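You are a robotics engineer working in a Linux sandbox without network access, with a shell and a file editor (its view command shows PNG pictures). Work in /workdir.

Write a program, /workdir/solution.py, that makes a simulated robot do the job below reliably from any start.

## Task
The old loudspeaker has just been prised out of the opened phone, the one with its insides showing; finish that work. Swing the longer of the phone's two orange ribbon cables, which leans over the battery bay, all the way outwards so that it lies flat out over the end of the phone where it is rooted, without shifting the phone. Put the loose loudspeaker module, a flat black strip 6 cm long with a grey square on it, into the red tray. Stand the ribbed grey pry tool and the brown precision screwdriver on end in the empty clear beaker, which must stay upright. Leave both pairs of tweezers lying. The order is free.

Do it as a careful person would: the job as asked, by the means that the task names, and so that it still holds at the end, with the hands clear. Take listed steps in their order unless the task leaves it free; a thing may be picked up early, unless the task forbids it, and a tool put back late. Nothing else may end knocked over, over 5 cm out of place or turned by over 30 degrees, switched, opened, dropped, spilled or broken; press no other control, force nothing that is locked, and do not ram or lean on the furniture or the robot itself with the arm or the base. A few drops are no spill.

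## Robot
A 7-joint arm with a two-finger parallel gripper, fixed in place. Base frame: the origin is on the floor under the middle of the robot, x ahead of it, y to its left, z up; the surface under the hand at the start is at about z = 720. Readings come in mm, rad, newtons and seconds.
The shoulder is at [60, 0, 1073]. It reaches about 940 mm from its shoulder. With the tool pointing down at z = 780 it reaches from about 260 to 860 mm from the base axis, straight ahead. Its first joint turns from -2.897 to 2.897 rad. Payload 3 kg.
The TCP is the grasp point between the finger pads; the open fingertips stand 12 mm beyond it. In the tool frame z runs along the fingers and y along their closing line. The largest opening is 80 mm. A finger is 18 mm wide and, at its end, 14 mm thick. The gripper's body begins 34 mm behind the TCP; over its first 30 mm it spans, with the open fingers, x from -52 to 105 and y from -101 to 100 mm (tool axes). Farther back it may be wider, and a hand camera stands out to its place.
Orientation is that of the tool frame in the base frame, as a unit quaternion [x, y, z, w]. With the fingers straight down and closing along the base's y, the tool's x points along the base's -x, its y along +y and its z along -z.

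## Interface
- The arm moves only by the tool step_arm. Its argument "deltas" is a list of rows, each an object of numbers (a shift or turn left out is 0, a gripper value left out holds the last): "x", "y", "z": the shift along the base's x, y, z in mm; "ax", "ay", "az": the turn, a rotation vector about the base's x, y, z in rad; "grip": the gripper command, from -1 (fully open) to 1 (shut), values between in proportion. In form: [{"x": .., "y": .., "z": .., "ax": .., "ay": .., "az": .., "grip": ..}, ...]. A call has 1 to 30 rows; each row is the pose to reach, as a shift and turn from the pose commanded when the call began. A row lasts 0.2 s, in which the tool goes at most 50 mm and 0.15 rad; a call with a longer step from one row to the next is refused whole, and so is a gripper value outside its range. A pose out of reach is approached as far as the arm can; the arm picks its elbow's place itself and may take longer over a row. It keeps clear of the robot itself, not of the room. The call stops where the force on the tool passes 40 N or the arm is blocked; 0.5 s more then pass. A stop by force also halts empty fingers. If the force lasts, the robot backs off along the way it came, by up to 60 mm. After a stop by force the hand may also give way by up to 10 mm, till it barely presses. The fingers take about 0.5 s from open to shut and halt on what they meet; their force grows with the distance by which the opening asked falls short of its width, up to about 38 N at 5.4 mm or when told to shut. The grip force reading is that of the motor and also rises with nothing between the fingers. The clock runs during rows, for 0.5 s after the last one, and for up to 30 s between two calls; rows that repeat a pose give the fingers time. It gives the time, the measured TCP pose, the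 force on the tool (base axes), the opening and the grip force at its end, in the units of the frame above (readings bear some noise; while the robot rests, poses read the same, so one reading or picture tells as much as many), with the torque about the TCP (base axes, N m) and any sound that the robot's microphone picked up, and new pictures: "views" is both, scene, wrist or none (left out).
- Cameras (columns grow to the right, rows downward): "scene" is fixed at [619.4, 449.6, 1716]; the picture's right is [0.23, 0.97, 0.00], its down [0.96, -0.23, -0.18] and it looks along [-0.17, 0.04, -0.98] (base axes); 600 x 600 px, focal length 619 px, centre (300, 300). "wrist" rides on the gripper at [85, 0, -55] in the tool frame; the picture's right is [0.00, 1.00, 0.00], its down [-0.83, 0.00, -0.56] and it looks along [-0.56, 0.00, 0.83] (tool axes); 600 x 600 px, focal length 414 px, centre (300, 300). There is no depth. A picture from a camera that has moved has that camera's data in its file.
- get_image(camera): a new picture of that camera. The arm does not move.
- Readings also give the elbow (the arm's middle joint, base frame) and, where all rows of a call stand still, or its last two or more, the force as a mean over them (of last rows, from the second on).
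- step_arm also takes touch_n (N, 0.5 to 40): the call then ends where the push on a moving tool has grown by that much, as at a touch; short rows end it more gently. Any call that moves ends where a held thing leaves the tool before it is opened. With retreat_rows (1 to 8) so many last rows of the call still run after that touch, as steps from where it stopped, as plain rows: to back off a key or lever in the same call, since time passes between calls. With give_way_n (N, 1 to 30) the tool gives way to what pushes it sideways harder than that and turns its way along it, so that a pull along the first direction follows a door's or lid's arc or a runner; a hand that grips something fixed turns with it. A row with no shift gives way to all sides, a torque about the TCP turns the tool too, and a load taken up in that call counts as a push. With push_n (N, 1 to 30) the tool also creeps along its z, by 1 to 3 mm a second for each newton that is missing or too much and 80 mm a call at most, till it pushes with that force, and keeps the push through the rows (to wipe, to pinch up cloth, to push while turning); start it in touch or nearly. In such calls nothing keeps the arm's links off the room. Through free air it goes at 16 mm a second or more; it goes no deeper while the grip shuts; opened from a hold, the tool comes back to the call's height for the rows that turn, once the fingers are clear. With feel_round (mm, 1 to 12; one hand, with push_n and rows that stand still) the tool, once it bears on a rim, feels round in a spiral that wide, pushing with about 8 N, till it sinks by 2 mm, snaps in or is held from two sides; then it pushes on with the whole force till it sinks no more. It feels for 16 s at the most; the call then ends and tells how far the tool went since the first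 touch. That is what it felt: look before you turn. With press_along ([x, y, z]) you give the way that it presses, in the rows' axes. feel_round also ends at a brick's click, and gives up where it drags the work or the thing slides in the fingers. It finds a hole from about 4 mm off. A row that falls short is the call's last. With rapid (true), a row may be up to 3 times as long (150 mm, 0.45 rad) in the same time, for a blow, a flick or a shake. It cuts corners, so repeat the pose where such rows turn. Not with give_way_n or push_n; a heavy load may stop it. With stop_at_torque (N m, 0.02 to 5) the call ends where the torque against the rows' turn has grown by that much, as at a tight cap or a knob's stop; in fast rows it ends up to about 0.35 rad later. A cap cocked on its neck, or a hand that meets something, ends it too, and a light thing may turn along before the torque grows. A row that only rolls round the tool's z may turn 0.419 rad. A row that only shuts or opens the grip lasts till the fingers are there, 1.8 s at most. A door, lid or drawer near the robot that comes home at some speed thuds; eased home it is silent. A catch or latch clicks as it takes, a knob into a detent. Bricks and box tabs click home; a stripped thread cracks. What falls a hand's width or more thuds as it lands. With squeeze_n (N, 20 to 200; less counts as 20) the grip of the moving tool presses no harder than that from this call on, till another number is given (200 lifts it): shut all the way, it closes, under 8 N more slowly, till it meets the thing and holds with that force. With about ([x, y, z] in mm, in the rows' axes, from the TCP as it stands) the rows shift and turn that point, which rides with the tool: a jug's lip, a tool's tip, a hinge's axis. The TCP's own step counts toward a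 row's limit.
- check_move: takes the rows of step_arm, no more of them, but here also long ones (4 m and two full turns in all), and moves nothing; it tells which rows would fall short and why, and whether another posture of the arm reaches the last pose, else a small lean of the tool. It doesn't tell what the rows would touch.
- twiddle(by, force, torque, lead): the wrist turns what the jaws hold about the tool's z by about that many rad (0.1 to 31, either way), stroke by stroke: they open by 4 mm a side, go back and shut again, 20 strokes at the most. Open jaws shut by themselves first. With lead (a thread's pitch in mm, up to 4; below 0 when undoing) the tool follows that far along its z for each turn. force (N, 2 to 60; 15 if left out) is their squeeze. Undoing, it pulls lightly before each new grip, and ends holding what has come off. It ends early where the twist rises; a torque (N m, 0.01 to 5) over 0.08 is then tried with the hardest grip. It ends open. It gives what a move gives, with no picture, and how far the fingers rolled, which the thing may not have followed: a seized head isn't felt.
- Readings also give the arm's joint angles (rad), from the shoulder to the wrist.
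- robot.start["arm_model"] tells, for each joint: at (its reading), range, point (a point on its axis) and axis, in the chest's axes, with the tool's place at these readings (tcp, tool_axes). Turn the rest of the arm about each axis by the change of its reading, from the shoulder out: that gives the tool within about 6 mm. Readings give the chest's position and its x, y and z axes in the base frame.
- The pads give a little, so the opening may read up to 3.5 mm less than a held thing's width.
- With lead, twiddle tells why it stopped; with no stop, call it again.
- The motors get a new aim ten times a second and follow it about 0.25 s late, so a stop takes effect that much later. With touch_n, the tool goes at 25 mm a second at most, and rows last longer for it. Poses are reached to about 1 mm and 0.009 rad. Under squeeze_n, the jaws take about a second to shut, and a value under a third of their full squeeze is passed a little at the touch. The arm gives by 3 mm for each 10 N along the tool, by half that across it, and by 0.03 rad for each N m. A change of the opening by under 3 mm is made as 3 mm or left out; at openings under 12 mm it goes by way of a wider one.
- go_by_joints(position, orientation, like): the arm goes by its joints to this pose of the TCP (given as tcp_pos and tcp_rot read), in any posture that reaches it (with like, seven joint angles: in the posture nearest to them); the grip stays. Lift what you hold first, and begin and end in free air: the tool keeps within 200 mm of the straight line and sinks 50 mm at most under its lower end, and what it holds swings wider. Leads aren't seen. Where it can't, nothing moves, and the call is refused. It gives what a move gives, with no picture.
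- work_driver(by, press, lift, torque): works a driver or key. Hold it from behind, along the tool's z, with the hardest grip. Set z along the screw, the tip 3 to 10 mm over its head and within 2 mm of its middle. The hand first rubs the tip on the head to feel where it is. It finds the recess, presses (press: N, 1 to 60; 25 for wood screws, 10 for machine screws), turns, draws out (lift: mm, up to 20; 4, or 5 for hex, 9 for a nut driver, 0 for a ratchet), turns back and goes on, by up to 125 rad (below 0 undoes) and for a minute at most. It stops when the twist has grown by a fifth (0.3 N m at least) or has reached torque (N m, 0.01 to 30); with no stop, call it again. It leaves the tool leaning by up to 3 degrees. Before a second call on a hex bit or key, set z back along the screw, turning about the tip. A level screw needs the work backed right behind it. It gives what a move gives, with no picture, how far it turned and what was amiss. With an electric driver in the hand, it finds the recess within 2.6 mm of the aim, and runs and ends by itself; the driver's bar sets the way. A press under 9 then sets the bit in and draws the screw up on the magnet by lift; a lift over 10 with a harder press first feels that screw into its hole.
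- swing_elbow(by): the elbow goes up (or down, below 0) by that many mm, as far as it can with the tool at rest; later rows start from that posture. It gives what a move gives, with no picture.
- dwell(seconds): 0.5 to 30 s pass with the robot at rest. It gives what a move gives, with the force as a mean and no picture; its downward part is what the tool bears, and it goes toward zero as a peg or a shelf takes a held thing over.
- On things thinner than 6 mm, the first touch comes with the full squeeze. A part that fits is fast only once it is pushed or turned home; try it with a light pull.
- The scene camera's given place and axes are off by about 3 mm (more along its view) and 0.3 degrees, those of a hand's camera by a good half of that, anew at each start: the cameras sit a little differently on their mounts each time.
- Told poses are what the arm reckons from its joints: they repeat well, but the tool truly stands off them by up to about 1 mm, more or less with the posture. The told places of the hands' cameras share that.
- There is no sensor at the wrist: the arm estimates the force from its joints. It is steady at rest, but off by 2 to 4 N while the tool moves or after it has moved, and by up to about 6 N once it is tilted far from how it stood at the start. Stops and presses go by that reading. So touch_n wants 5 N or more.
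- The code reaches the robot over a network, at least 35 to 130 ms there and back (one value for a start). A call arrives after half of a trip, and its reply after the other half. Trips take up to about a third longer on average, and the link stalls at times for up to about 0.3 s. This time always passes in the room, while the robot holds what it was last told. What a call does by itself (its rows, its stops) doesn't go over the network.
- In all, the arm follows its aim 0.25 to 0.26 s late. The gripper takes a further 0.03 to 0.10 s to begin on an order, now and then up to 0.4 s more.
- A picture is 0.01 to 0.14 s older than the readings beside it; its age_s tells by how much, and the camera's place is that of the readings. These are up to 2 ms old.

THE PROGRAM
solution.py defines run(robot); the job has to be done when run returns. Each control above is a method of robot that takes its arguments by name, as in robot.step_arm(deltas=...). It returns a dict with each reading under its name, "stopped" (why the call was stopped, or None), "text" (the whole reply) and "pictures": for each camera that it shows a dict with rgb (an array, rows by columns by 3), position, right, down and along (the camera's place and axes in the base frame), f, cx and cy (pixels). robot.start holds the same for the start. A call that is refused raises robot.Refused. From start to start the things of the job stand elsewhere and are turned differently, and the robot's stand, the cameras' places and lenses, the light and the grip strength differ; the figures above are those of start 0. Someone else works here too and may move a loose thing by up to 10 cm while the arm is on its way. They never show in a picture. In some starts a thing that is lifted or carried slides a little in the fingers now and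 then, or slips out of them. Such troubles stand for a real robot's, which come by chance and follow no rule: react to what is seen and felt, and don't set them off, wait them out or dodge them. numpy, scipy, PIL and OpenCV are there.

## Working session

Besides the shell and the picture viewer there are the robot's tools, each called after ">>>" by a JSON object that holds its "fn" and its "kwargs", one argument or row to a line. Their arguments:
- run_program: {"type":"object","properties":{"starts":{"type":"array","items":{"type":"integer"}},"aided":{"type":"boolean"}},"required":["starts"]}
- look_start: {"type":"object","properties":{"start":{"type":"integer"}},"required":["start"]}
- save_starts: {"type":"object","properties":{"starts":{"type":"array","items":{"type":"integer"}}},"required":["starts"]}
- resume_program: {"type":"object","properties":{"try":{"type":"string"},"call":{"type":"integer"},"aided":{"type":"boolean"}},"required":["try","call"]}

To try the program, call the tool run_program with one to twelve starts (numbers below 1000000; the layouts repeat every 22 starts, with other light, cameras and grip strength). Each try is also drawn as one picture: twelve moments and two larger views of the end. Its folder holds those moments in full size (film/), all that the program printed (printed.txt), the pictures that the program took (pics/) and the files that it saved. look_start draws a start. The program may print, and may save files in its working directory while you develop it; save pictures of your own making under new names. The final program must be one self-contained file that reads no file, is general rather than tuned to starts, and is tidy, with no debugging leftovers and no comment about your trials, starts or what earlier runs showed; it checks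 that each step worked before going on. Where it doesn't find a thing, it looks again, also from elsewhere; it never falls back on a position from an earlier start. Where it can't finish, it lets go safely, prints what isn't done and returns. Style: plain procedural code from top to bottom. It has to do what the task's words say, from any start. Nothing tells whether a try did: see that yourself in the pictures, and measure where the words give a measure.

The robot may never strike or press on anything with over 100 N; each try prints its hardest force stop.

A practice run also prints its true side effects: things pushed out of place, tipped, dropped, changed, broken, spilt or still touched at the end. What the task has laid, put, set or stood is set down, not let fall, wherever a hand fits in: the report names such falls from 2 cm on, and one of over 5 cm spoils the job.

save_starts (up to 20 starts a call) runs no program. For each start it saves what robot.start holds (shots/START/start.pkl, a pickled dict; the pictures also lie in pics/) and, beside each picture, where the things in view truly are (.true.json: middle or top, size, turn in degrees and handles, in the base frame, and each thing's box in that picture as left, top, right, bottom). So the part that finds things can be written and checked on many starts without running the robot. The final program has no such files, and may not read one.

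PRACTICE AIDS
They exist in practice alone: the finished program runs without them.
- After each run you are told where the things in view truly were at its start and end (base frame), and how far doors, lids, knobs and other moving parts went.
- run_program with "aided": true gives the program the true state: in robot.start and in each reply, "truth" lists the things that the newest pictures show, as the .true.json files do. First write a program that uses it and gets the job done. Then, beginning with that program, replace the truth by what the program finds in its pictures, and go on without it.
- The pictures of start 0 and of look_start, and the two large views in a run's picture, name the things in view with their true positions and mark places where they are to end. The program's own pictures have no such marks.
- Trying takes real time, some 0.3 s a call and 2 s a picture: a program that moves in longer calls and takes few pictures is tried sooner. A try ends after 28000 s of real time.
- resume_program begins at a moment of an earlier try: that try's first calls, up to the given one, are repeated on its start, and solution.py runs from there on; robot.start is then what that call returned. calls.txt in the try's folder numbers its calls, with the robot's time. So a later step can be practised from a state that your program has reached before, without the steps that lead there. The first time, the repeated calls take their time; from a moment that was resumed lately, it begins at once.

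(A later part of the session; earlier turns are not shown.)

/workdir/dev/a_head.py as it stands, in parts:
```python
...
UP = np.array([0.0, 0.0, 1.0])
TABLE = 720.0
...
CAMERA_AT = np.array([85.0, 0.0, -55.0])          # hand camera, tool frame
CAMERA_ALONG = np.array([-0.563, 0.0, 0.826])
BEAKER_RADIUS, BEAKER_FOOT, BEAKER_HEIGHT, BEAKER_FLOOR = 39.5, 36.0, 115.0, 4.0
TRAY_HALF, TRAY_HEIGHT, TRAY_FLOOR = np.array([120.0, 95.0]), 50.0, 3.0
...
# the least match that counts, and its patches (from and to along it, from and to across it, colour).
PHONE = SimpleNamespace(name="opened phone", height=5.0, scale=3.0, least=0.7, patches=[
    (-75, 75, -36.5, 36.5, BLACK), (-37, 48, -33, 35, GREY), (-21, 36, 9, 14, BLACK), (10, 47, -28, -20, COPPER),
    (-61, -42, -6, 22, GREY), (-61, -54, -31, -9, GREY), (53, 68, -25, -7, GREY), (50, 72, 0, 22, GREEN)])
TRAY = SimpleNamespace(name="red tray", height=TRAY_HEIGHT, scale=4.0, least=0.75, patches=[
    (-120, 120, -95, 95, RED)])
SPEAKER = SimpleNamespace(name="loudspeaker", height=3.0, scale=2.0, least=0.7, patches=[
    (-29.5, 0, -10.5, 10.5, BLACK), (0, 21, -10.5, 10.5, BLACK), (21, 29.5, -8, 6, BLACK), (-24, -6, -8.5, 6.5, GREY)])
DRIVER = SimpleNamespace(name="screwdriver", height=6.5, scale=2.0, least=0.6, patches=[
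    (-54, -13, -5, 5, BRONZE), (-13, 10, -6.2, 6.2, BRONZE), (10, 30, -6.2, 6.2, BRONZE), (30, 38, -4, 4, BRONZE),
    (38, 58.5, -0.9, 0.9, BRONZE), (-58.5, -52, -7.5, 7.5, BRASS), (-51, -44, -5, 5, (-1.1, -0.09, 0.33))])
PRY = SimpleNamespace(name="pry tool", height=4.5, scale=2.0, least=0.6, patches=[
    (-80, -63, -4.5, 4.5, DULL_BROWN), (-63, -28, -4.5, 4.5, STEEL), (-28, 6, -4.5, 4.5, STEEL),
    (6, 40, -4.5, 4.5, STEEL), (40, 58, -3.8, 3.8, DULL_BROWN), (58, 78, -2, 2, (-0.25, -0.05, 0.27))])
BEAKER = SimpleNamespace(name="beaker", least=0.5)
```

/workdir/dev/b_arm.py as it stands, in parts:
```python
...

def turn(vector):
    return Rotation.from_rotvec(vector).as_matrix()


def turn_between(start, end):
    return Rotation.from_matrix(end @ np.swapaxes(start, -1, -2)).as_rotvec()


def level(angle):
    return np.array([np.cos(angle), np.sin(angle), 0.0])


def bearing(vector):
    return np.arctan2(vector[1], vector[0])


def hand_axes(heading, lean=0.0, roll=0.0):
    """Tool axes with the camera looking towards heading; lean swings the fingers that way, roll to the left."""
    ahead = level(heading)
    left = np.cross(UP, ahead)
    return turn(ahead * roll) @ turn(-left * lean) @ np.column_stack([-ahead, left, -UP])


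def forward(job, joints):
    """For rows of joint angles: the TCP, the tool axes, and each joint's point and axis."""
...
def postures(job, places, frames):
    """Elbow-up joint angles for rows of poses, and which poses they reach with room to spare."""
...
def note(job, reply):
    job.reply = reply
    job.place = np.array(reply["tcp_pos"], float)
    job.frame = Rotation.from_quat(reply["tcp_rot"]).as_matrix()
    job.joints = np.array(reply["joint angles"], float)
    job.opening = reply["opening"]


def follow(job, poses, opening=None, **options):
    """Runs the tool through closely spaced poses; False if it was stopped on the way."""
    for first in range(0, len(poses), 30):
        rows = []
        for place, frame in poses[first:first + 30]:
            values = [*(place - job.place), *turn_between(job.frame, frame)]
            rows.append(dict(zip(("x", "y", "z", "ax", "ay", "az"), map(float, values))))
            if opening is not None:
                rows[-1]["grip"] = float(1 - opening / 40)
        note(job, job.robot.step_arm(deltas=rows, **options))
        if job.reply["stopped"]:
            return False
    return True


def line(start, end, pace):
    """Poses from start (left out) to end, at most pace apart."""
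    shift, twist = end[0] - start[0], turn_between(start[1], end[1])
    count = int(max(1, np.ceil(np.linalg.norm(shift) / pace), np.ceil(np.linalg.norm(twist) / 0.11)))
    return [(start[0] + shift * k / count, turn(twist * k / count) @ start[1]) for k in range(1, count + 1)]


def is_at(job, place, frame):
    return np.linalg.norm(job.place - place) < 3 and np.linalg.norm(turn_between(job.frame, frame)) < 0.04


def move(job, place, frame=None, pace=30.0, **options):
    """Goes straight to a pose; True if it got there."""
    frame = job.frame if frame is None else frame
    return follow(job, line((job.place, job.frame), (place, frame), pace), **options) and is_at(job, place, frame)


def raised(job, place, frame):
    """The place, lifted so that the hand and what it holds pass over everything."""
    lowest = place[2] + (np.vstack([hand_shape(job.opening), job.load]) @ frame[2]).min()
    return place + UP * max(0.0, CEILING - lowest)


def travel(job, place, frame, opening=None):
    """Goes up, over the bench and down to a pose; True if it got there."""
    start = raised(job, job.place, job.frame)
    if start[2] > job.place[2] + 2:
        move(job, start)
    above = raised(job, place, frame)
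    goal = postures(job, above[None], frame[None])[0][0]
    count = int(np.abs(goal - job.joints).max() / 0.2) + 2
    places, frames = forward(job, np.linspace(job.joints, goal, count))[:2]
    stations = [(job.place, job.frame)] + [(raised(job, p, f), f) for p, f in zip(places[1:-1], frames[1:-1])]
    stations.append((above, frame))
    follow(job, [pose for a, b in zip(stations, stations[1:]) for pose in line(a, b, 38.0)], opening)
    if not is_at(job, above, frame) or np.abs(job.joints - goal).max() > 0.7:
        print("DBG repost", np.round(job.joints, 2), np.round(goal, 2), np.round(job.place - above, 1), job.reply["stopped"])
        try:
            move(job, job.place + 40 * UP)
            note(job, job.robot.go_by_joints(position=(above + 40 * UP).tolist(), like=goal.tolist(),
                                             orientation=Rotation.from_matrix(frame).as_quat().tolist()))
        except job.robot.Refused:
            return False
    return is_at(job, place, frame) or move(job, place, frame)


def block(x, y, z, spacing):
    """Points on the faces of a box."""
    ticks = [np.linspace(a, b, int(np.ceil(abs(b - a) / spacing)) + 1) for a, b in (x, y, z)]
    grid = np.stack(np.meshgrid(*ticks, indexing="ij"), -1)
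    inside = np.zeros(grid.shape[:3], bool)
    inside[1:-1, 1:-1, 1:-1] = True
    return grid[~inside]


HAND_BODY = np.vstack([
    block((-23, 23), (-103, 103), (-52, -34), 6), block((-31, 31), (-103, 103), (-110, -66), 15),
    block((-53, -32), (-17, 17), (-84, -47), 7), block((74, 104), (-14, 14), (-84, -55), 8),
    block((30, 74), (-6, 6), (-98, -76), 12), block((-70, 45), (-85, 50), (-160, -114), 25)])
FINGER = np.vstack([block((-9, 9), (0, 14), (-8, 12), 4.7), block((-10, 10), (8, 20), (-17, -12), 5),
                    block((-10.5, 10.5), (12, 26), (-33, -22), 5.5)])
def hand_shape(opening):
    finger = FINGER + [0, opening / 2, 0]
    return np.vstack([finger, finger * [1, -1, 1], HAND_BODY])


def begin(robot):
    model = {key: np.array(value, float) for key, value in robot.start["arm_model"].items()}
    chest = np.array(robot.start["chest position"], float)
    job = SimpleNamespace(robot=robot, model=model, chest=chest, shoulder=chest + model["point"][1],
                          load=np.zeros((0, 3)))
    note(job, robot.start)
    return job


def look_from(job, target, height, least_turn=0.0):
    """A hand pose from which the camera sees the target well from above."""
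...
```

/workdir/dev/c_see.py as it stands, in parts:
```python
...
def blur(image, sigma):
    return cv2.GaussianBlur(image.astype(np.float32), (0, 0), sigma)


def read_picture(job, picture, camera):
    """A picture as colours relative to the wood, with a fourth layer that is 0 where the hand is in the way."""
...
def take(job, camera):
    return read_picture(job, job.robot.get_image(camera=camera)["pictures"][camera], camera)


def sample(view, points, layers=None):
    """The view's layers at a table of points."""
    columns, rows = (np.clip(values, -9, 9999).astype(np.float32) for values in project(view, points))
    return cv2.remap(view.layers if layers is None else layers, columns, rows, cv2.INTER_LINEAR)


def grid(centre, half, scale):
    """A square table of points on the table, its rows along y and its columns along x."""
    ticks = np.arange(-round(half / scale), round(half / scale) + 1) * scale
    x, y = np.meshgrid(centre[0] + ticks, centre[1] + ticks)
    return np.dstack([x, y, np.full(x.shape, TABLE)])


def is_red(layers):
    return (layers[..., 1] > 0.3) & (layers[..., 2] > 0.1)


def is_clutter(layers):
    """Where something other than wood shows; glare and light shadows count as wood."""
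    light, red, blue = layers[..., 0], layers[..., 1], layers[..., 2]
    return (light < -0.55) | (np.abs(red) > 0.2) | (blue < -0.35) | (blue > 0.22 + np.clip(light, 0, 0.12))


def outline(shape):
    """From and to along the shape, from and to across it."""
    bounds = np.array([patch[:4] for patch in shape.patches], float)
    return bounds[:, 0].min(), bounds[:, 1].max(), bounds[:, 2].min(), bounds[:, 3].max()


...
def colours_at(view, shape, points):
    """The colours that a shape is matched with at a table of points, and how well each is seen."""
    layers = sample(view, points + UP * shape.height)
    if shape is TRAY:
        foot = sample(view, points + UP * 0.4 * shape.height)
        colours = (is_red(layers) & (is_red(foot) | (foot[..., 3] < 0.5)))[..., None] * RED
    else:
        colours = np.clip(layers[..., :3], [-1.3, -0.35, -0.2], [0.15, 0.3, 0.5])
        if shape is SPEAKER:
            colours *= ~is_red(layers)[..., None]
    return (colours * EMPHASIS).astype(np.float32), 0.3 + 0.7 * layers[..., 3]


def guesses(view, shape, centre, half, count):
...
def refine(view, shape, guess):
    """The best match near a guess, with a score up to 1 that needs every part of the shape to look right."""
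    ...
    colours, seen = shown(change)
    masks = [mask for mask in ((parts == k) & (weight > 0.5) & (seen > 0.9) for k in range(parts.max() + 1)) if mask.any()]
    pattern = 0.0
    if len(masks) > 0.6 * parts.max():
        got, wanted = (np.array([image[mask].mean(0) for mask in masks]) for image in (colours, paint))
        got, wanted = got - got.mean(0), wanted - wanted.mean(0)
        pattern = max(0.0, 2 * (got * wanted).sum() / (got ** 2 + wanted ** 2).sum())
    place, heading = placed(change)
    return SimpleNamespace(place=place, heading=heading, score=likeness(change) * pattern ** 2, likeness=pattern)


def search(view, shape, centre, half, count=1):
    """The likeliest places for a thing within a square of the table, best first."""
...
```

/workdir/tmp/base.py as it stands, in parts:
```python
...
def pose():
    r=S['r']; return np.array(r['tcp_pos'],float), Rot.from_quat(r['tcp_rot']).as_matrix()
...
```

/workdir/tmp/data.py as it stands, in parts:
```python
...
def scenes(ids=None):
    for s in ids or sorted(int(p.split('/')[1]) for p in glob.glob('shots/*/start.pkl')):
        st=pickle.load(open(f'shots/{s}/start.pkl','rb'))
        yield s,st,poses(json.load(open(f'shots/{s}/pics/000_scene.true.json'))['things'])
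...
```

```bash
cd /workdir; python3 - <<'E'
c=open('dev/c_see.py').read()
c=c.replace('''            colours *= ~is_red(layers)[..., None]
''','''            colours *= ~is_red(layers)[..., None]
        if shape is DRIVER:                       # steel tools beside it must not count against it
            colours *= ~((layers[..., :1] > -0.5) & (layers[..., 2:3] > 0.27))
''')
c=c.replace(", likeness=pattern)",")")
open('dev/c_see.py','w').write(c)

h=open('dev/a_head.py').read()
h=h.replace('''least=0.7, patches=[
    (-75''','''least=0.45, patches=[
    (-75''').replace("scale=2.0, least=0.7,","scale=2.0, least=0.6,")
h=h.replace('height=6.5, scale=2.0, least=0.6','height=6.5, scale=2.0, least=0.4').replace('height=4.5, scale=2.0, least=0.6','height=4.5, scale=2.0, least=0.5')
h+='''
# How each loose thing is held: the height of its middle, and the places along it with the width there.
# The tools can be stood up only from a place behind the last figure.
SPEAKER.middle, SPEAKER.width, SPEAKER.holds = 1.5, 21.0, (0, -6, 6, -13, 13, -20)
DRIVER.middle, DRIVER.width, DRIVER.holds, DRIVER.top = 7.0, 10.0, (-39, -35, -30, -24, -10, 5, 18), -34
PRY.middle, PRY.width, PRY.holds, PRY.top = 4.5, 9.0, (-54, -46, -34, -24, -14, -4, 8, 20), -45

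HINGE = np.array([49.1, 26.7, 7.0])               # root of the long cable: along and across the phone, and up
'''
open('dev/a_head.py','w').write(h)

b=open('dev/b_arm.py').read()
b=b.replace('''def turn(vector):''','''def check(condition, trouble):
    if not condition:
        raise RuntimeError(trouble)


def turn(vector):''')
b=b.replace('''        if job.reply["stopped"]:
            return False
    return True
''','''        check(job.opening > job.width - 4, "it slipped out of the fingers")
        if job.reply["stopped"]:
            return False
    return True


def grip(job, opening):
    note(job, job.robot.step_arm(deltas=[{"grip": float(1 - opening / 40)}] * 2))
''')
i=b.index("def travel("); j=b.index("def block(")
b=b[:i]+'''def travel(job, place, frame, opening=None):
    """Goes up, over the bench and down to a pose."""
    start = raised(job, job.place, job.frame)
    if start[2] > job.place[2] + 2:
        move(job, start)
        check(job.place[2] > start[2] - 20, "the hand could not rise")
    above = raised(job, place, frame)
    goal = postures(job, above[None], frame[None])[0][0]
    count = int(np.abs(goal - job.joints).max() / 0.2) + 2
    places, frames = forward(job, np.linspace(job.joints, goal, count))[:2]
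    stations = [(job.place, job.frame)] + [(raised(job, p, f), f) for p, f in zip(places[1:-1], frames[1:-1])]
    stations.append((above, frame))
    follow(job, [pose for a, b in zip(stations, stations[1:]) for pose in line(a, b, 38.0)], opening)
    if not is_at(job, above, frame) or np.abs(job.joints - goal).max() > 0.7:
        move(job, job.place + 40 * UP)
        note(job, job.robot.go_by_joints(position=(above + 40 * UP).tolist(), like=goal.tolist(),
                                         orientation=Rotation.from_matrix(frame).as_quat().tolist()))
    check(is_at(job, place, frame) or move(job, place, frame), "the hand did not get to its place")


def lower(job, place, beyond):
    """Lowers the hand gently to a place and a little beyond; how far over the place it came to rest."""
    if move(job, place + 7 * UP, pace=5.0, touch_n=9):
        move(job, place - beyond * UP, pace=1.0, touch_n=5)
    return job.place[2] - place[2]


'''+b[j:]
i=b.index("def begin("); 
b=b[:i]+'''def look_from(job, target, height, across=None):
    """A hand pose from which the camera sees the target from above, or slantwise across a heading."""
    outward = bearing(target - job.shoulder)
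    places, frames, costs = [], [], []
    for heading, lean, slant, spread in product(outward + np.arange(-1.8, 3.3, 0.3), (-0.3, 0, 0.3),
                                                (0.1, 0.3, 0.5, 0.7), (0, 0.3)):
        frame = turn(np.cross(level(outward), UP) * spread) @ hand_axes(heading, lean)
        sight = (level(heading) * np.sin(slant) - UP * np.cos(slant)) @ frame
        aside = np.linalg.norm(sight - CAMERA_ALONG)
        if aside < 0.36 and sight @ np.cross(CAMERA_ALONG, [0, 1, 0]) < 0.05:
            places.append(raised(job, target - frame @ (sight * height / np.cos(slant) + CAMERA_AT), frame))
            frames.append(frame)
            fault = slant if across is None else 3 * (0.7 - slant + abs(np.cos(heading - across)))
            costs.append(fault + aside + 0.3 * spread)
    joints, reached = postures(job, np.array(places), np.array(frames))
    costs = np.array(costs) + 0.12 * np.abs(joints - job.joints).max(1) + 9 * ~reached
    return places[costs.argmin()], frames[costs.argmin()]
'''
b=b.replace("FINGER = np.vstack(","PAD = block((-9, 9), (0, 0), (-8, 12), 1.0)\nFINGER = np.vstack(")
open('dev/b_arm.py','w').write(b)
E
cat > dev/d_find.py <<'E'


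# ---------------------------------------------------------------- finding things

def inspect(job, shape, target):
    """Looks down on the target with the hand camera; the thing, if it shows near there."""
    for _ in range(2):
        travel(job, *look_from(job, target, 360 if shape is TRAY else 250))
        job.view = take(job, "wrist")
        thing = search(job.view, shape, target, 130)[0]
        if thing.score < 0.6 * shape.least or np.linalg.norm(thing.place - target) < 45:
            break
        target = thing.place
    return thing if thing.score >= shape.least else None


def places_to_look(job, shape, hint):
    """Where the thing should be, then where the scene camera suggests, then all over the bench."""
    if hint is not None:
        yield hint
    for guess in search(job.scene, shape, job.middle, BENCH, 3):
        if guess.score > 0.35 * shape.least:
            yield guess.place
    spots = grid(job.middle, BENCH, 20.0)
    wood = blur(~is_clutter(sample(job.scene, spots)), 3) > 0.35
    spots = spots[wood & (np.linalg.norm((spots - job.shoulder)[..., :2], axis=2) < 820)]
    while len(spots):
        near = np.linalg.norm(spots[:, None] - spots, axis=2) < 150
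        best = near.sum(1).argmax()
        if near[best].sum() < 20:
            return
        yield spots[best]
        spots = spots[~near[best]]


def locate(job, shape, hint=None):
    for target in places_to_look(job, shape, hint):
        thing = inspect(job, shape, target)
        if thing:
            return thing
    raise RuntimeError(f"the {shape.name} is nowhere to be seen")


def own_coordinates(thing, points):
    return (points - thing.place) @ turn(UP * thing.heading)


def outside(shape, thing, points):
    """How far points lie outside the thing's outline, seen from above."""
    u0, u1, v0, v1 = outline(shape)
    own = own_coordinates(thing, points)
    return np.maximum(np.maximum(u0 - own[..., 0], own[..., 0] - u1), np.maximum(v0 - own[..., 1], own[..., 1] - v1))


def chart(mask, points):
    """A map of the distance from the marked ones among a grid's points."""
    scale = points[0, 1, 0] - points[0, 0, 0]
    field = ndimage.distance_transform_edt(~mask) - ndimage.distance_transform_edt(mask)
    return SimpleNamespace(corner=points[0, 0, :2], scale=scale, field=scale * field if mask.any() else field + 999)


def distance_on(plan, points):
    cells = np.rint((points[..., :2] - plan.corner) / plan.scale).astype(int).clip(0, len(plan.field) - 1)
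    return plan.field[cells[..., 1], cells[..., 0]]


def chart_bulky(job):
    """Whatever is broader than a phone is taken to stand high."""
    points = grid(job.middle, BENCH + 100, 3.0)
    layers = sample(job.scene, points + 30 * UP)
    mask = is_clutter(layers) & (outside(TRAY, job.tray, points) > 10)
    mask = ndimage.binary_fill_holes(ndimage.binary_closing(mask) & (blur(mask, 6) > 0.5)) & (blur(mask, 8) > 0.35)
    cores = chart(mask, points).field < -46
    return chart(chart(cores, points).field < 48, points)


def chart_flat(job, shape, thing):
    """Everything that lies about the thing, from the hand camera where it has a good view."""
    points = grid(thing.place, 390, 1.5)
    near, far = sample(job.view, points + 3 * UP), sample(job.scene, points + 3 * UP)
    close = (near[..., 3] > 0.99) & (np.linalg.norm((points - job.view.position)[..., :2], axis=2) < 220)
    mask = np.where(close, is_clutter(near), is_clutter(far) | (far[..., 3] < 0.99))
    return chart((blur(mask, 0.8) > 0.45) & (outside(shape, thing, points) > 4), points)


def survey(job):
    """Draws the arm back and charts the beaker, the tray and whatever else stands high."""
    outward = bearing(job.middle - job.shoulder)
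    travel(job, job.shoulder + 330 * level(outward) - 60 * UP, hand_axes(outward))
    job.scene = take(job, "scene")
    job.scene.position = job.scene.position + job.scene_shift
    seen = search(job.scene, BEAKER, job.middle, BENCH)[0]
    if job.beaker is None or np.linalg.norm(seen.place - job.beaker.place) > 6:
        job.beaker = locate(job, BEAKER, seen.place)
        shift = job.beaker.place - seen.place
        if np.linalg.norm(shift) < 16:            # the scene camera sits a little off its told place
            job.scene_shift = job.scene_shift + shift
            job.scene.position = job.scene.position + shift
    job.tray = search(job.scene, TRAY, job.middle, BENCH)[0]
    if job.tray.score < TRAY.least:
        job.tray = locate(job, TRAY)
    job.bulky = chart_bulky(job)
E
cat > dev/e_plan.py <<'E'


# ---------------------------------------------------------------- choosing poses

def gaps(job, points):
    """How far points are from the beaker, the tray, bulky things, those if very tall, and flat things."""
    height = points[..., 2] - TABLE
    radius = np.linalg.norm((points - job.beaker.place)[..., :2], axis=-1)
    wall = np.interp(height, (0, BEAKER_HEIGHT), (BEAKER_FOOT, BEAKER_RADIUS)) - 2
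    bulky = distance_on(job.bulky, points)
    sideways = (np.maximum(radius - BEAKER_RADIUS, wall - radius), np.abs(outside(TRAY, job.tray, points) + 4) - 4,
                bulky, bulky, distance_on(job.flat, points))
    tops = (BEAKER_HEIGHT, TRAY_HEIGHT, 60, 160, 9)
    return np.stack([np.where((side > 0) & (height > top), np.hypot(side, height - top), np.maximum(side, height - top))
                     for side, top in zip(sideways, tops)], -1)


def crowding(least_gaps):
    """The cost of coming that near to each kind of thing."""
    return (np.maximum(0, [10, 8, 8, 0, 2] - least_gaps) ** 2 * [0.15, 0.12, 0.04, 0.0002, 0.05]).sum(-1)


def cheapest(job, options, opening, load_margin=0.0):
    """Of options with poses and a cost, the best that the arm reaches with hand, load and forearm clear."""
    options = sorted(options, key=lambda option: option.cost)
    best, best_cost = None, 14.0
    for first in range(0, len(options), 150):
        batch = [option for option in options[first:first + 150] if option.cost < best_cost]
        if not batch:
            break
        places, frames = (np.array([[pose[k] for pose in option.poses] for option in batch]) for k in (0, 1))
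        to_base = np.swapaxes(frames, 2, 3)
        least = gaps(job, places[:, :, None] + hand_shape(opening) @ to_base).min((1, 2))
        if len(job.load):
            least = np.minimum(least, gaps(job, places[:, :1, None] + job.load @ to_base[:, :1]).min((1, 2)) - load_margin)
        over_table = (places[:, :, None] + HAND_BODY @ to_base)[..., 2].min((1, 2)) - TABLE
        costs = [option.cost for option in batch] + crowding(least) + 0.3 * np.maximum(0, 8 - over_table) ** 2
        hopeful = np.flatnonzero(costs < best_cost)
        if not len(hopeful):
            continue
        joints, reached = postures(job, places[hopeful].reshape(-1, 3), frames[hopeful].reshape(-1, 3, 3))
        elbow, wrist, flange = np.moveaxis(forward(job, joints)[2][:, (3, 5, 6)], 1, 0)
        arm = np.stack([flange] + [wrist + (elbow - wrist) * share for share in (0, 0.15, 0.3, 0.5)], 1)
        arm = (arm[:, :, None] + 65 * np.vstack([np.eye(3), -np.eye(3)])).reshape(len(hopeful), -1, 3)
        leaps = np.abs(np.diff(joints.reshape(len(hopeful), -1, 7), axis=1)).max((1, 2), initial=0)
        costs = (costs[hopeful] + crowding(gaps(job, arm).min(1) - [10, 10, 10, 10, 20])
                 + 99 * (~reached.reshape(len(hopeful), -1).all(1) | (leaps > 3.0)))
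        if costs.min() < best_cost:
            best, best_cost = batch[hopeful[costs.argmin()]], costs.min()
            best.total, best.least = best_cost, least[hopeful[costs.argmin()]]
    check(best, "there is no room for the hand")
    return best


def carried(pose, thing, to):
    """The pose after moving along with a thing from one place and heading to another."""
    spin = turn(UP * (to.heading - thing.heading))
    return to.place + spin @ (pose[0] - thing.place), spin @ pose[1]


def grasp_pose(spot, frame, opening, height):
    """The pose with the fingertips on the table in which the pads meet a thing of that height at the spot."""
    lowest = (hand_shape(opening)[:2 * len(FINGER)] @ frame[2]).min()
    pad = PAD @ frame.T
    miss = np.abs(pad[:, 2] - lowest - height)
    contact = pad[miss < miss.min() + 0.7].mean(0)
    return np.array([spot[0] - contact[0], spot[1] - contact[1], TABLE - lowest]), frame


def grasps(shape, thing, quarters, opening):
    """Ways to take a thing. From the final ones it can go straight to its goal, else it must be laid down anew."""
    along = level(thing.heading)
    rolls = (0,) if shape is SPEAKER else (0, -0.07, 0.07)
    options = []
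    for quarter, lean, roll in product(quarters, np.arange(-0.87, 0.6, 0.087), rolls):
        frame = hand_axes(thing.heading + quarter * np.pi / 2, lean, roll)
        place = grasp_pose(thing.place, frame, opening, shape.middle)[0]
        for hold in ((0,) if quarter % 2 else shape.holds):
            if shape is SPEAKER:
                final = abs(lean) < 0.36
                cost = 0.04 * abs(hold) + 2 * abs(lean) + quarter % 2
            else:
                forwards = np.arcsin(frame[:, 2] @ along)
                final = hold <= shape.top and forwards > 0.5
                cost = 8 * abs(roll) + (3 * abs(forwards - 0.76) + 0.05 * (hold - shape.holds[0]) if final
                                        else abs(lean) + 0.01 * abs(hold + 15))
            options.append(SimpleNamespace(poses=[(place + hold * along, frame)], cost=cost + 4 * (not final),
                                           final=final, opening=opening, width=59.0 if quarter % 2 else shape.width))
    return options


def choose_grasp(job, shape, thing):
    """The best grasp; its last pose has drawn the pry tool out from under whatever lies on its blade."""
    options = grasps(shape, thing, (0, 2), shape.width + 15)
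    if shape is PRY and distance_on(job.flat, thing.place + np.outer((55, 65, 75), level(thing.heading))).min() < 14:
        for option in options:
            option.poses.append((option.poses[0][0] - 24 * level(thing.heading) + UP, option.poses[0][1]))
    try:
        return cheapest(job, options, options[0].opening)
    except RuntimeError:
        check(shape is SPEAKER, "there is no room for the hand")
        return cheapest(job, grasps(shape, thing, (1, 3), 70.0), 70.0)


def choose_free_spot(job, shape, thing, grasp):
    """A pose that lays the held thing on bare wood, where a final grasp has room."""
    spots = grid(thing.place, 300, 12.0).reshape(-1, 3)
    spots = spots[distance_on(job.flat, spots) > 14]
    u0, u1, v0, v1 = outline(shape)
    footprint = block((u0, u1), (v0, v1), (0, 0), 5)
    regrasp = min(grasps(shape, thing, (2,), shape.width + 15), key=lambda option: option.cost).poses[0]
    options = []
    for twist in np.arange(-np.pi, np.pi, np.pi / 12):
        room = distance_on(job.flat, spots[:, None] + footprint @ turn(UP * (thing.heading + twist)).T).min(1)
        costs = 0.01 * np.maximum(0, 22 - room) ** 2 + 0.004 * np.linalg.norm(spots - thing.place, axis=1) + 0.3 * abs(twist)
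        for k in np.argsort(costs)[:120]:
            to = SimpleNamespace(place=spots[k], heading=thing.heading + twist)
            options.append(SimpleNamespace(poses=[carried(grasp.poses[0], thing, to), carried(regrasp, thing, to)],
                                           cost=costs[k], place=to.place))
    return cheapest(job, options, grasp.width + 12)


def choose_spot_in_tray(job, thing, grasp):
    """A pose that lays the held loudspeaker on the tray's floor."""
    options = []
    for along, across, twist in product((0, -25, 25, -55, 55), (0, -25, 25, -50, 50), np.arange(0, 2 * np.pi, np.pi / 12)):
        spot = job.tray.place + turn(UP * job.tray.heading) @ [along, across, TRAY_FLOOR]
        place, frame = carried(grasp.poses[0], thing, SimpleNamespace(place=spot, heading=job.tray.heading + twist))
        aside = np.linalg.norm(turn_between(job.frame, frame))
        for tilt in (0, 0.15, 0.3):
            tilted = turn(np.cross(level(bearing(spot - job.shoulder)), UP) * tilt) @ frame
            lowest = (np.vstack([job.load, hand_shape(grasp.width)]) @ tilted[2]).min()
            options.append(SimpleNamespace(poses=[(np.array([*place[:2], spot[2] - lowest]), tilted)], place=spot,
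                                           cost=0.006 * np.hypot(along, across) + 0.1 * aside + 10 * tilt))
    return cheapest(job, options, grasp.width + 12, load_margin=10.0)


def choose_spot_in_beaker(job, foot, down, taken):
    """A pose that holds the tool on end in the beaker, leaning a little away from the hand.

    The tool's lower end and its direction are given in the tool frame; taken are points to keep away from.
    """
    across = UP - down[2] * down
    across /= np.linalg.norm(across)
    own = np.column_stack([down, across, np.cross(down, across)])
    options = []
    for heading, tilt in product(np.arange(0, 2 * np.pi, np.pi / 12), (0.08, 0.16, 0.24)):
        ahead = level(heading)
        left = np.cross(UP, ahead)
        frame = turn(left * tilt) @ np.column_stack([-UP, ahead, -left]) @ own.T
        aside = np.linalg.norm(turn_between(job.frame, frame))
        for back, side, drop in product((4, 11, 18), (0, -15, 15) if len(taken) else (0,), (0, 4, 8, 12, 16, 24)):
            spot = job.beaker.place - back * ahead + side * left + (BEAKER_FLOOR + drop) * UP
            shaft = spot + np.outer((0, 50, 100), ahead * tilt)
            near = np.linalg.norm((taken[:, None] - shaft)[..., :2], axis=2).min(initial=99)
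            cost = 0.25 * drop + 0.02 * back + 0.1 * aside + 0.02 * max(0, 15 - near) ** 2
            options.append(SimpleNamespace(poses=[(spot - frame @ foot, frame)], cost=cost, drop=drop, place=spot,
                                           heading=heading))
    return cheapest(job, options, 22.0, load_margin=5.0)


def cable_point(phone, angle, radius):
    """A point of the straight cable when it stands at that angle from lying flat outwards."""
    own = np.stack([np.cos(angle), 0.15 + 0.12 * np.cos(angle), np.sin(angle)], -1) * np.expand_dims(radius, -1)
    return phone.place + (HINGE + own) @ turn(UP * phone.heading).T


def sweep_pose(phone, degrees, radius, entry, finish):
    """The pose of the shut fingers at a point of the sweep; entry and finish give the hand's roll and spin."""
    share = np.clip((150 - degrees) / 90, 0, 1)
    roll, spin = np.array(entry) * (1 - share) + np.array(finish) * share
    frame = hand_axes(phone.heading + np.pi, np.interp(degrees, (90, 150), (0, -0.7)), roll) @ turn(UP * spin)
    return cable_point(phone, np.radians(degrees), radius) - 12 * frame[:, 2] + 14 * abs(finish[0]) * share * UP, frame


def choose_sweep(job, phone):
    """Poses that slip the fingertips under the cable's free end, swing it over and smooth it down."""
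    arc = [(165, 102), (162, 89)] + [(a, np.interp(a, (0, 30, 90, 160), (46, 55, 72, 76))) for a in range(160, 0, -6)]
    arc.append((1, 46))
    options = []
    for roll, spin, end_roll, extra in product((0, -0.2, 0.2, -0.4, 0.4), (0, -0.4, 0.4, -0.8, 0.8, np.pi, -np.pi),
                                               (0, -0.1, 0.1), (0, -0.5, 0.5, -1.0, 1.0)):
        hand = (roll, spin), (end_roll, spin + extra)
        options.append(SimpleNamespace(poses=[sweep_pose(phone, *arc[k], *hand) for k in (0, 2, 5, 9, 14, 22, -1)],
                                       cost=3 * abs(roll) + 2 * abs(np.sin(spin)) + 0.5 * abs(spin) + 8 * abs(end_roll)
                                       + 0.5 * abs(extra), hand=hand))
    hand = cheapest(job, options, 0.0).hand
    return [sweep_pose(phone, *station, *hand) for station in arc]
E
cat > dev/f_steps.py <<'E'


# ---------------------------------------------------------------- the steps

def confirm(job, shape, thing):
    """The thing as the hand camera sees it from close by, which must be where it was."""
    job.view = take(job, "wrist")
    seen = refine(job.view, shape, thing)
    check(seen.score > 0.6 * shape.least and np.linalg.norm(seen.place - thing.place) < 7
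          and abs(seen.heading - thing.heading) < 0.08, f"the {shape.name} is not where it was")
    return seen


def cable_angle(job, phone):
    """The angle in degrees by which the long cable stands up from lying flat outwards."""
    travel(job, *look_from(job, cable_point(phone, 0.0, 30.0), 230, across=phone.heading))
    view = take(job, "wrist")
    angles, radii = np.meshgrid(np.arange(-4, 171, 2.0), np.arange(30, 86, 2.0), indexing="ij")
    layers = sample(view, cable_point(phone, np.radians(angles), radii))
    orange = ((layers[..., 1] > 0.2) & (layers[..., 2] < 0.05)).mean(1)
    return angles[orange > orange.max() - 0.05, 0].mean()


def swing_cable(job):
    phone = locate(job, PHONE)
    job.flat = chart_flat(job, PHONE, phone)
    poses = choose_sweep(job, phone)
    travel(job, poses[0][0] + 60 * UP, poses[0][1], opening=0.0)
    seen = confirm(job, PHONE, phone)
    check(move(job, *poses[0], pace=8.0), "the fingers did not get to the cable")
    way = [pose for a, b in zip(poses, poses[1:]) for pose in line(a, b, 8.0)]
    check(follow(job, way[:-4]), "the fingers were stopped on their way round")
    follow(job, [pose for a, b in zip(way[-5:], way[-4:]) for pose in line(a, b, 1.5)], touch_n=6)
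    move(job, job.place + 40 * UP, pace=10.0)
    check(cable_angle(job, phone) < 8, "the cable does not lie flat")


def pick_up(job, shape, thing, grasp):
    """Takes the thing and lifts it a little; returns it and the grasp as they were just before."""
    travel(job, grasp.poses[0][0] + 60 * UP, grasp.poses[0][1], grasp.opening)
    seen = confirm(job, shape, thing)
    grasp.poses = [carried(pose, thing, seen) for pose in grasp.poses]
    place, frame = grasp.poses[0]
    move(job, place + 60 * UP, frame)
    check(lower(job, place, 4.0) < 1.5, "the fingers met something above the table")
    move(job, job.place + 0.5 * UP)
    grip(job, 0.0)
    check(abs(job.opening - grasp.width + 1.0) < 4.5, f"the fingers did not close on the {shape.name}")
    u0, u1, v0, v1 = outline(shape)
    body = block((u0, u1), (v0, v1), (0, 2 * shape.middle), 8) @ turn(UP * seen.heading).T
    job.load, job.width = (seen.place + body - job.place) @ job.frame, job.opening
    grasp.poses[0] = job.place, job.frame
    for place, _ in grasp.poses[1:]:
        check(move(job, place + 0.5 * UP, pace=4.0), f"the {shape.name} is caught")
    job.origin = job.place, job.frame
    move(job, job.place + 25 * UP, pace=6.0)
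    return seen


def let_go(job, opening):
    """Opens the fingers and lifts the hand straight off."""
    job.load, job.width = np.zeros((0, 3)), 0.0
    grip(job, opening)
    move(job, job.place + 30 * UP, pace=6.0)


def lay_down(job, place, frame):
    travel(job, place + 30 * UP, frame)
    check(lower(job, place, 8.0) < 8, "something is in the way where it was to be laid")
    move(job, job.place + 0.5 * UP)
    let_go(job, job.width + 13)


def fetch(job, shape):
    """Gets the thing into a final grasp, by way of a free spot on the table if it lies awkwardly."""
    for _ in range(3):
        thing = locate(job, shape, job.hints.pop(shape.name, None))
        job.flat = chart_flat(job, shape, thing)
        grasp = choose_grasp(job, shape, thing)
        thing = pick_up(job, shape, thing, grasp)
        if grasp.final:
            return thing, grasp
        spot = choose_free_spot(job, shape, thing, grasp)
        lay_down(job, *spot.poses[0])
        job.hints[shape.name] = spot.place
    raise RuntimeError(f"no good hold on the {shape.name}")


def stow_speaker(job):
    thing, grasp = fetch(job, SPEAKER)
    job.tray = locate(job, TRAY, job.tray.place)
    job.flat = NOTHING
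    spot = choose_spot_in_tray(job, thing, grasp)
    lay_down(job, *spot.poses[0])
    seen = inspect(job, SPEAKER, spot.place - TRAY_FLOOR * UP)
    check(seen and outside(TRAY, job.tray, seen.place) < -15, "the loudspeaker does not show in the tray")


def stand_tool(job, shape):
    thing, grasp = fetch(job, shape)
    place, frame = grasp.poses[0]
    down = level(thing.heading) @ frame
    foot = (thing.place + shape.middle * UP - place) @ frame + outline(shape)[1] * down
    job.beaker = locate(job, BEAKER, job.beaker.place)
    job.flat = NOTHING
    spot = choose_spot_in_beaker(job, foot, down, job.taken + job.beaker.place)
    place, frame = spot.poses[0]
    travel(job, place + (BEAKER_HEIGHT + 15 - spot.drop) * UP, frame)
    check(lower(job, place, 0.0 if spot.drop else 6.0) < 10, f"the {shape.name} met something in the beaker")
    let_go(job, 22.0)
    job.taken = np.outer(np.arange(-20, 36, 5), level(spot.heading))
    beaker = inspect(job, BEAKER, job.beaker.place)
    check(beaker, "the beaker does not show upright")


def recover(job):
    """Puts back whatever is still held and gets the hand clear."""
    if job.width and job.opening > job.width - 4:
        try:
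            lay_down(job, *job.origin)
        except (RuntimeError, job.robot.Refused):
            job.width = 0.0
            lower(job, np.array([*job.place[:2], TABLE + 12]), 0.0)
    let_go(job, max(job.opening + 6, 22.0) if job.opening < 70 else 80.0)


def run(robot):
    model = {key: np.array(value, float) for key, value in robot.start["arm_model"].items()}
    chest = np.array(robot.start["chest position"], float)
    camera = robot.start["pictures"]["scene"]
    eye, sight = np.array(camera["position"], float), np.array(camera["along"], float)
    job = SimpleNamespace(robot=robot, model=model, chest=chest, shoulder=chest + model["point"][1],
                          middle=eye + sight * (TABLE - eye[2]) / sight[2], scene_shift=np.zeros(3), beaker=None,
                          load=np.zeros((0, 3)), width=0.0, hints={}, taken=np.zeros((0, 3)))
    note(job, robot.start)
    steps = (("lay the ribbon cable out flat", swing_cable, ()),
             ("put the loudspeaker into the tray", stow_speaker, ()),
             ("stand the screwdriver in the beaker", stand_tool, (DRIVER,)),
             ("stand the pry tool in the beaker", stand_tool, (PRY,)))
    undone = []
    for title, step, arguments in steps:
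        for _ in range(3):
            try:
                survey(job)
                step(job, *arguments)
                break
            except (RuntimeError, robot.Refused) as trouble:
                print(f"Trying to {title}: {trouble}")
                recover(job)
        else:
            undone.append(title)
    move(job, raised(job, job.place, job.frame))
    print("Not done: " + "; ".join(undone) if undone else "All done.")
E
cat >> dev/a_head.py <<'E'
BENCH = 480.0                                     # half the side of the square that the scene camera is searched in
NOTHING = SimpleNamespace(corner=np.zeros(2), scale=1.0, field=np.full((1, 1), 999.0))      # an empty chart
E
cat > dev/build.sh <<'E'
#!/bin/bash
# build.sh [extra files]: concatenates the parts into solution.py
cd /workdir; cat dev/a_head.py dev/b_arm.py dev/c_see.py dev/d_find.py dev/e_plan.py dev/f_steps.py "$@" > solution.py
E
chmod +x dev/build.sh; dev/build.sh
cat > tmp/plan.py <<'E'
import sys,time; sys.path.insert(0,'tmp'); sys.path.insert(0,'.')
from data import *
import solution as S, cv2
from types import SimpleNamespace as NS
np.set_printoptions(precision=0,suppress=True,linewidth=200)
def th(P,k): return NS(place=P[k][0]*[1,1,0]+[0,0,720],heading=P[k][1])
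def mk(st,P):
    model={k:np.array(v,float) for k,v in st['arm_model'].items()}; chest=np.array(st['chest position'],float)
    v=S.read_picture(None,st['pictures']['scene'],'scene'); c=v.position+v.along*(S.TABLE-v.position[2])/v.along[2]
    job=NS(model=model,chest=chest,shoulder=chest+model['point'][1],middle=c,load=np.zeros((0,3)),width=0,scene=v,view=v)
    S.note(job,st)
    sp=S.search(v,S.SPEAKER,th(P,'speaker').place,25)[0]; v.position=v.position+th(P,'speaker').place-sp.place
    job.beaker=th(P,'beaker'); job.tray=th(P,'tray'); job.bulky=S.chart_bulky(job)
    return job
def desc(o,t):
    p,f=o.poses[0]; a=S.level(t.heading)
    return 'c%.1f u%.0f fw%.2f roll%.2f cam%+d %s g%s'%(o.total,(p-t.place)@a,np.arcsin(f[:,2]@a),f[2,1],np.sign(f[:,0]@a+1e-2),'F' if o.final else 'relay',np.minimum(o.least,99)[[0,1,2,4]])
def setload(job,shape,t,g):
    u0,u1,v0,v1=S.outline(shape); body=S.block((u0,u1),(v0,v1),(0,2*shape.middle),8)@S.turn(S.UP*t.heading).T
    job.load=(t.place+body-g.poses[0][0])@g.poses[0][1]
if __name__=='__main__':
  for s,st,P in scenes(eval(sys.argv[1])):
    t0=time.time(); job=mk(st,P); out=[]
    C=S.cheapest; last=[None]
    def ch(*a,**k): last[0]=C(*a,**k); return last[0]
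    S.cheapest=ch
    try:
        ph=th(P,'phone'); job.flat=S.chart_flat(job,S.PHONE,ph); S.choose_sweep(job,ph); o=last[0]
        out.append('cable c%.1f %s g%s'%(o.total,np.round(o.hand,1).tolist(),np.minimum(o.least,99)[[0,1,2,4]]))
    except RuntimeError as e: out.append('cable FAIL')
    taken=np.zeros((0,3)); gone=[]
    for k,shape in (('speaker',S.SPEAKER),('driver',S.DRIVER),('pry',S.PRY)):
      try:
        t=th(P,k); job.load=np.zeros((0,3)); job.flat=S.chart_flat(job,shape,t)
        pts=S.grid(t.place,390,1.5); m=job.flat.field<0
        for sh,tt in gone: m&=S.outside(sh,tt,pts)>(4 if sh is S.SPEAKER else 1.5)
        job.flat=S.chart(m,pts); gone.append((shape,t))
        g=S.choose_grasp(job,shape,t); out.append(k[:3]+' '+desc(g,t)); setload(job,shape,t,g)
        if not g.final:
            o=S.choose_free_spot(job,shape,t,g); d=S.turn_between(g.poses[0][1],o.poses[0][1])[2]
            out.append('  spot c%.1f d%s tw%.1f'%(o.total,S.own_coordinates(th(P,'pry'),o.place)[:2],d))
            t=NS(place=o.place,heading=t.heading+d); job.load=np.zeros((0,3)); g=S.choose_grasp(job,shape,t); out.append('  '+desc(g,t)); setload(job,shape,t,g)
        job.flat=S.NOTHING
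        if k=='speaker': o=S.choose_spot_in_tray(job,t,g); out.append('tray c%.1f g%.0f'%(o.total,o.least[1]))
        else:
            p,f=g.poses[0]; down=S.level(t.heading)@f; foot=(t.place+shape.middle*S.UP-p)@f+S.outline(shape)[1]*down
            o=S.choose_spot_in_beaker(job,foot,down,taken+job.beaker.place); taken=np.outer(np.arange(-20,36,5),S.level(o.heading))
            out.append('in c%.1f drop%d tilt%.2f g%.0f'%(o.total,o.drop,np.arccos(-o.poses[0][1][2,2]),o.least[0]))
      except RuntimeError as e: out.append(k+' FAIL')
    S.cheapest=C
    print(s,' | '.join(out),'%.0fs'%(time.time()-t0),flush=True)
E
export OMP_NUM_THREADS=1 OPENBLAS_NUM_THREADS=1; (python3 tmp/plan.py "[0,5]" > tmp/o1 2>&1 &  python3 tmp/plan.py "[18,21]" > tmp/o2 2>&1; wait); cat tmp/o1 tmp/o2
```

```text
0 cable c0.5 [[0.0, 0.0], [0.0, -1.0]] g[52. 19. 66. 16.] | spe c6.4 u-21 fw0.70 roll0.00 cam+1 relay g[47.  7. 99. 14.] |   spot c0.4 d[-122.  132.] tw-0.5 |   c0.0 u0 fw-0.00 roll-0.00 cam-1 F g[13. 34. 99. 25.] | tray c0.1 g11 | dri c4.2 u-30 fw-0.00 roll-0.00 cam-1 relay g[27. 99. 99.  4.] |   spot c0.6 d[40. 99.] tw0.5 |   c0.1 u-41 fw0.78 roll0.00 cam+1 F g[36. 53. 99.  3.] | in c4.6 drop16 tilt0.63 g9 | pry c4.1 u-24 fw-0.00 roll0.00 cam-1 relay g[68. 99.  9.  6.] |   spot c1.6 d[-141.  123.] tw2.9 |   c0.1 u-56 fw0.78 roll-0.00 cam+1 F g[78. 80. 46. 12.] | in c0.8 drop0 tilt0.71 g8 15s
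5 cable c1.7 [[-0.4, 0.0], [0.0, -1.0]] g[11. 19. 38. 19.] | speaker FAIL | dri c4.2 u-30 fw0.00 roll-0.00 cam+1 relay g[18. 99. 90.  3.] |   spot c1.9 d[  8. 301.] tw-0.3 |   c0.2 u-41 fw0.70 roll0.00 cam+1 F g[99. 17. 16.  8.] | in c5.4 drop16 tilt0.71 g7 | pry c4.4 u-26 fw0.26 roll0.00 cam-1 relay g[36. 99.  7.  3.] |   spot c2.7 d[ 14. 294.] tw-0.8 |   c0.2 u-56 fw0.70 roll-0.00 cam+1 F g[99. 15. 12. 10.] | in c0.8 drop0 tilt0.79 g8 17s
18 cable FAIL | spe c1.0 u-21 fw0.09 roll0.00 cam-1 F g[14.  8. 99. 27.] | tray c0.2 g9 | dri c4.7 u-30 fw0.00 roll0.07 cam+1 relay g[22. 99. 94.  4.] |   spot c1.0 d[-88. 140.] tw-0.8 |   c0.1 u-41 fw0.78 roll0.00 cam+1 F g[52.  8. 99. 11.] | in c4.6 drop16 tilt0.63 g9 | pry c9.8 u-14 fw-0.43 roll0.07 cam+1 relay g[99. 99. -3.  3.] | pry FAIL 19s
21 cable FAIL | spe c0.7 u2 fw0.35 roll0.00 cam-1 F g[18. 28. 72. 22.] | tray c0.3 g9 | driver FAIL | pry FAIL 9s
```

```bash
cd /workdir; cat > tmp/reach.py <<'E'
import sys; sys.path.insert(0,'tmp'); sys.path.insert(0,'.')
from plan import *
for s,st,P in scenes(range(22)):
    model={k:np.array(v,float) for k,v in st['arm_model'].items()}; chest=np.array(st['chest position'],float)
    job=NS(model=model,chest=chest,shoulder=chest+model['point'][1])
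    if s==0: print(model['range'].round(2).tolist(),job.shoulder)
    o='%2d z%.0f'%(s,job.shoulder[2])
    for k,u in (('driver',-35),('pry',-15),('speaker',0),('phone',-50)):
        t=th(P,k); p=t.place+u*S.level(t.heading)-job.shoulder
        o+=' | %s r%.0f a%.0f'%(k[:3],np.hypot(*p[:2]),(np.degrees(t.heading-S.bearing(p))+180)%360-180)
    print(o,'| bea r%.0f tray r%.0f'%tuple(np.hypot(*(P[k][0]-job.shoulder)[:2]) for k in('beaker','tray')))
# reach table
for lim in (0.62,):
  for tilt in (0,0.07,0.14,0.21,0.28,0.5):
    r=np.arange(740,960,2.); pl=job.shoulder*[1,1,0]+r[:,None]*S.level(0.8)+[0,0,732]
    j,ok=S.postures(job,pl,np.tile(S.hand_axes(0.8,tilt),(len(r),1,1))); print(tilt,r[ok].max(),j[ok][-1].round(2).tolist())
E
python3 tmp/reach.py
```

```text
[[-2.86, 2.86], [-1.73, 1.73], [-2.86, 2.86], [0.1, 3.04], [-2.86, 2.86], [-0.58, 3.12], [-3.65, 2.08]] [  60.    0. 1073.]
 0 z1073 | dri r743 a86 | pry r770 a109 | spe r691 a-46 | pho r631 a-150 | bea r803 tray r663
 1 z1073 | dri r648 a89 | pry r673 a110 | spe r603 a-43 | pho r536 a-147 | bea r702 tray r573
 2 z1073 | dri r662 a91 | pry r683 a112 | spe r622 a-40 | pho r549 a-144 | bea r756 tray r783
 3 z1073 | dri r786 a85 | pry r814 a107 | spe r728 a-49 | pho r674 a-152 | bea r815 tray r686
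 4 z1073 | dri r703 a89 | pry r726 a110 | spe r656 a-43 | pho r590 a-147 | bea r754 tray r646
 5 z1073 | dri r717 a83 | pry r748 a105 | spe r657 a-49 | pho r606 a-154 | bea r715 tray r620
 6 z1073 | dri r772 a90 | pry r794 a112 | spe r726 a-43 | pho r659 a-146 | bea r839 tray r707
 7 z1073 | dri r674 a85 | pry r703 a107 | spe r620 a-47 | pho r562 a-151 | bea r719 tray r746
 8 z1073 | dri r702 a89 | pry r726 a110 | spe r656 a-43 | pho r589 a-147 | bea r772 tray r795
 9 z1073 | dri r664 a83 | pry r696 a104 | spe r605 a-49 | pho r553 a-155 | bea r712 tray r719
10 z1073 | dri r674 a85 | pry r703 a107 | spe r620 a-47 | pho r562 a-151 | bea r758 tray r716
11 z1073 | dri r733 a92 | pry r752 a114 | spe r693 a-40 | pho r619 a-143 | bea r785 tray r685
12 z1073 | dri r662 a91 | pry r683 a112 | spe r623 a-40 | pho r549 a-144 | bea r749 tray r661
13 z1073 | dri r663 a91 | pry r683 a112 | spe r622 a-40 | pho r549 a-144 | bea r685 tray r651
14 z1073 | dri r738 a78 | pry r776 a100 | spe r667 a-56 | pho r630 a-160 | bea r753 tray r621
15 z1073 | dri r664 a83 | pry r696 a104 | spe r605 a-49 | pho r553 a-155 | bea r867 tray r571
16 z1073 | dri r738 a78 | pry r776 a100 | spe r667 a-56 | pho r629 a-160 | bea r758 tray r741
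17 z1073 | dri r744 a87 | pry r770 a109 | spe r691 a-46 | pho r631 a-150 | bea r830 tray r820
18 z1073 | dri r803 a92 | pry r821 a115 | spe r764 a-41 | pho r690 a-143 | bea r866 tray r782
19 z1073 | dri r694 a94 | pry r710 a116 | spe r662 a-37 | pho r581 a-140 | bea r760 tray r781
20 z1073 | dri r545 a114 | pry r534 a133 | spe r563 a-15 | pho r441 a-116 | bea r837 tray r839
21 z1073 | dri r813 a88 | pry r838 a110 | spe r762 a-46 | pho r700 a-148 | bea r845 tray r781
0 794.0 [0.8, 1.42, -0.0, 0.62, 0.0, 1.1, -0.0]
0.07 806.0 [0.8, 1.43, -0.0, 0.62, 0.0, 1.02, -0.0]
0.14 818.0 [0.8, 1.44, -0.0, 0.62, 0.0, 0.94, -0.0]
0.21 830.0 [0.8, 1.45, -0.0, 0.62, 0.0, 0.86, -0.0]
0.28 840.0 [0.8, 1.47, -0.0, 0.62, 0.0, 0.78, -0.0]
0.5 866.0 [0.8, 1.52, -0.0, 0.62, 0.0, 0.5, -0.0]
```

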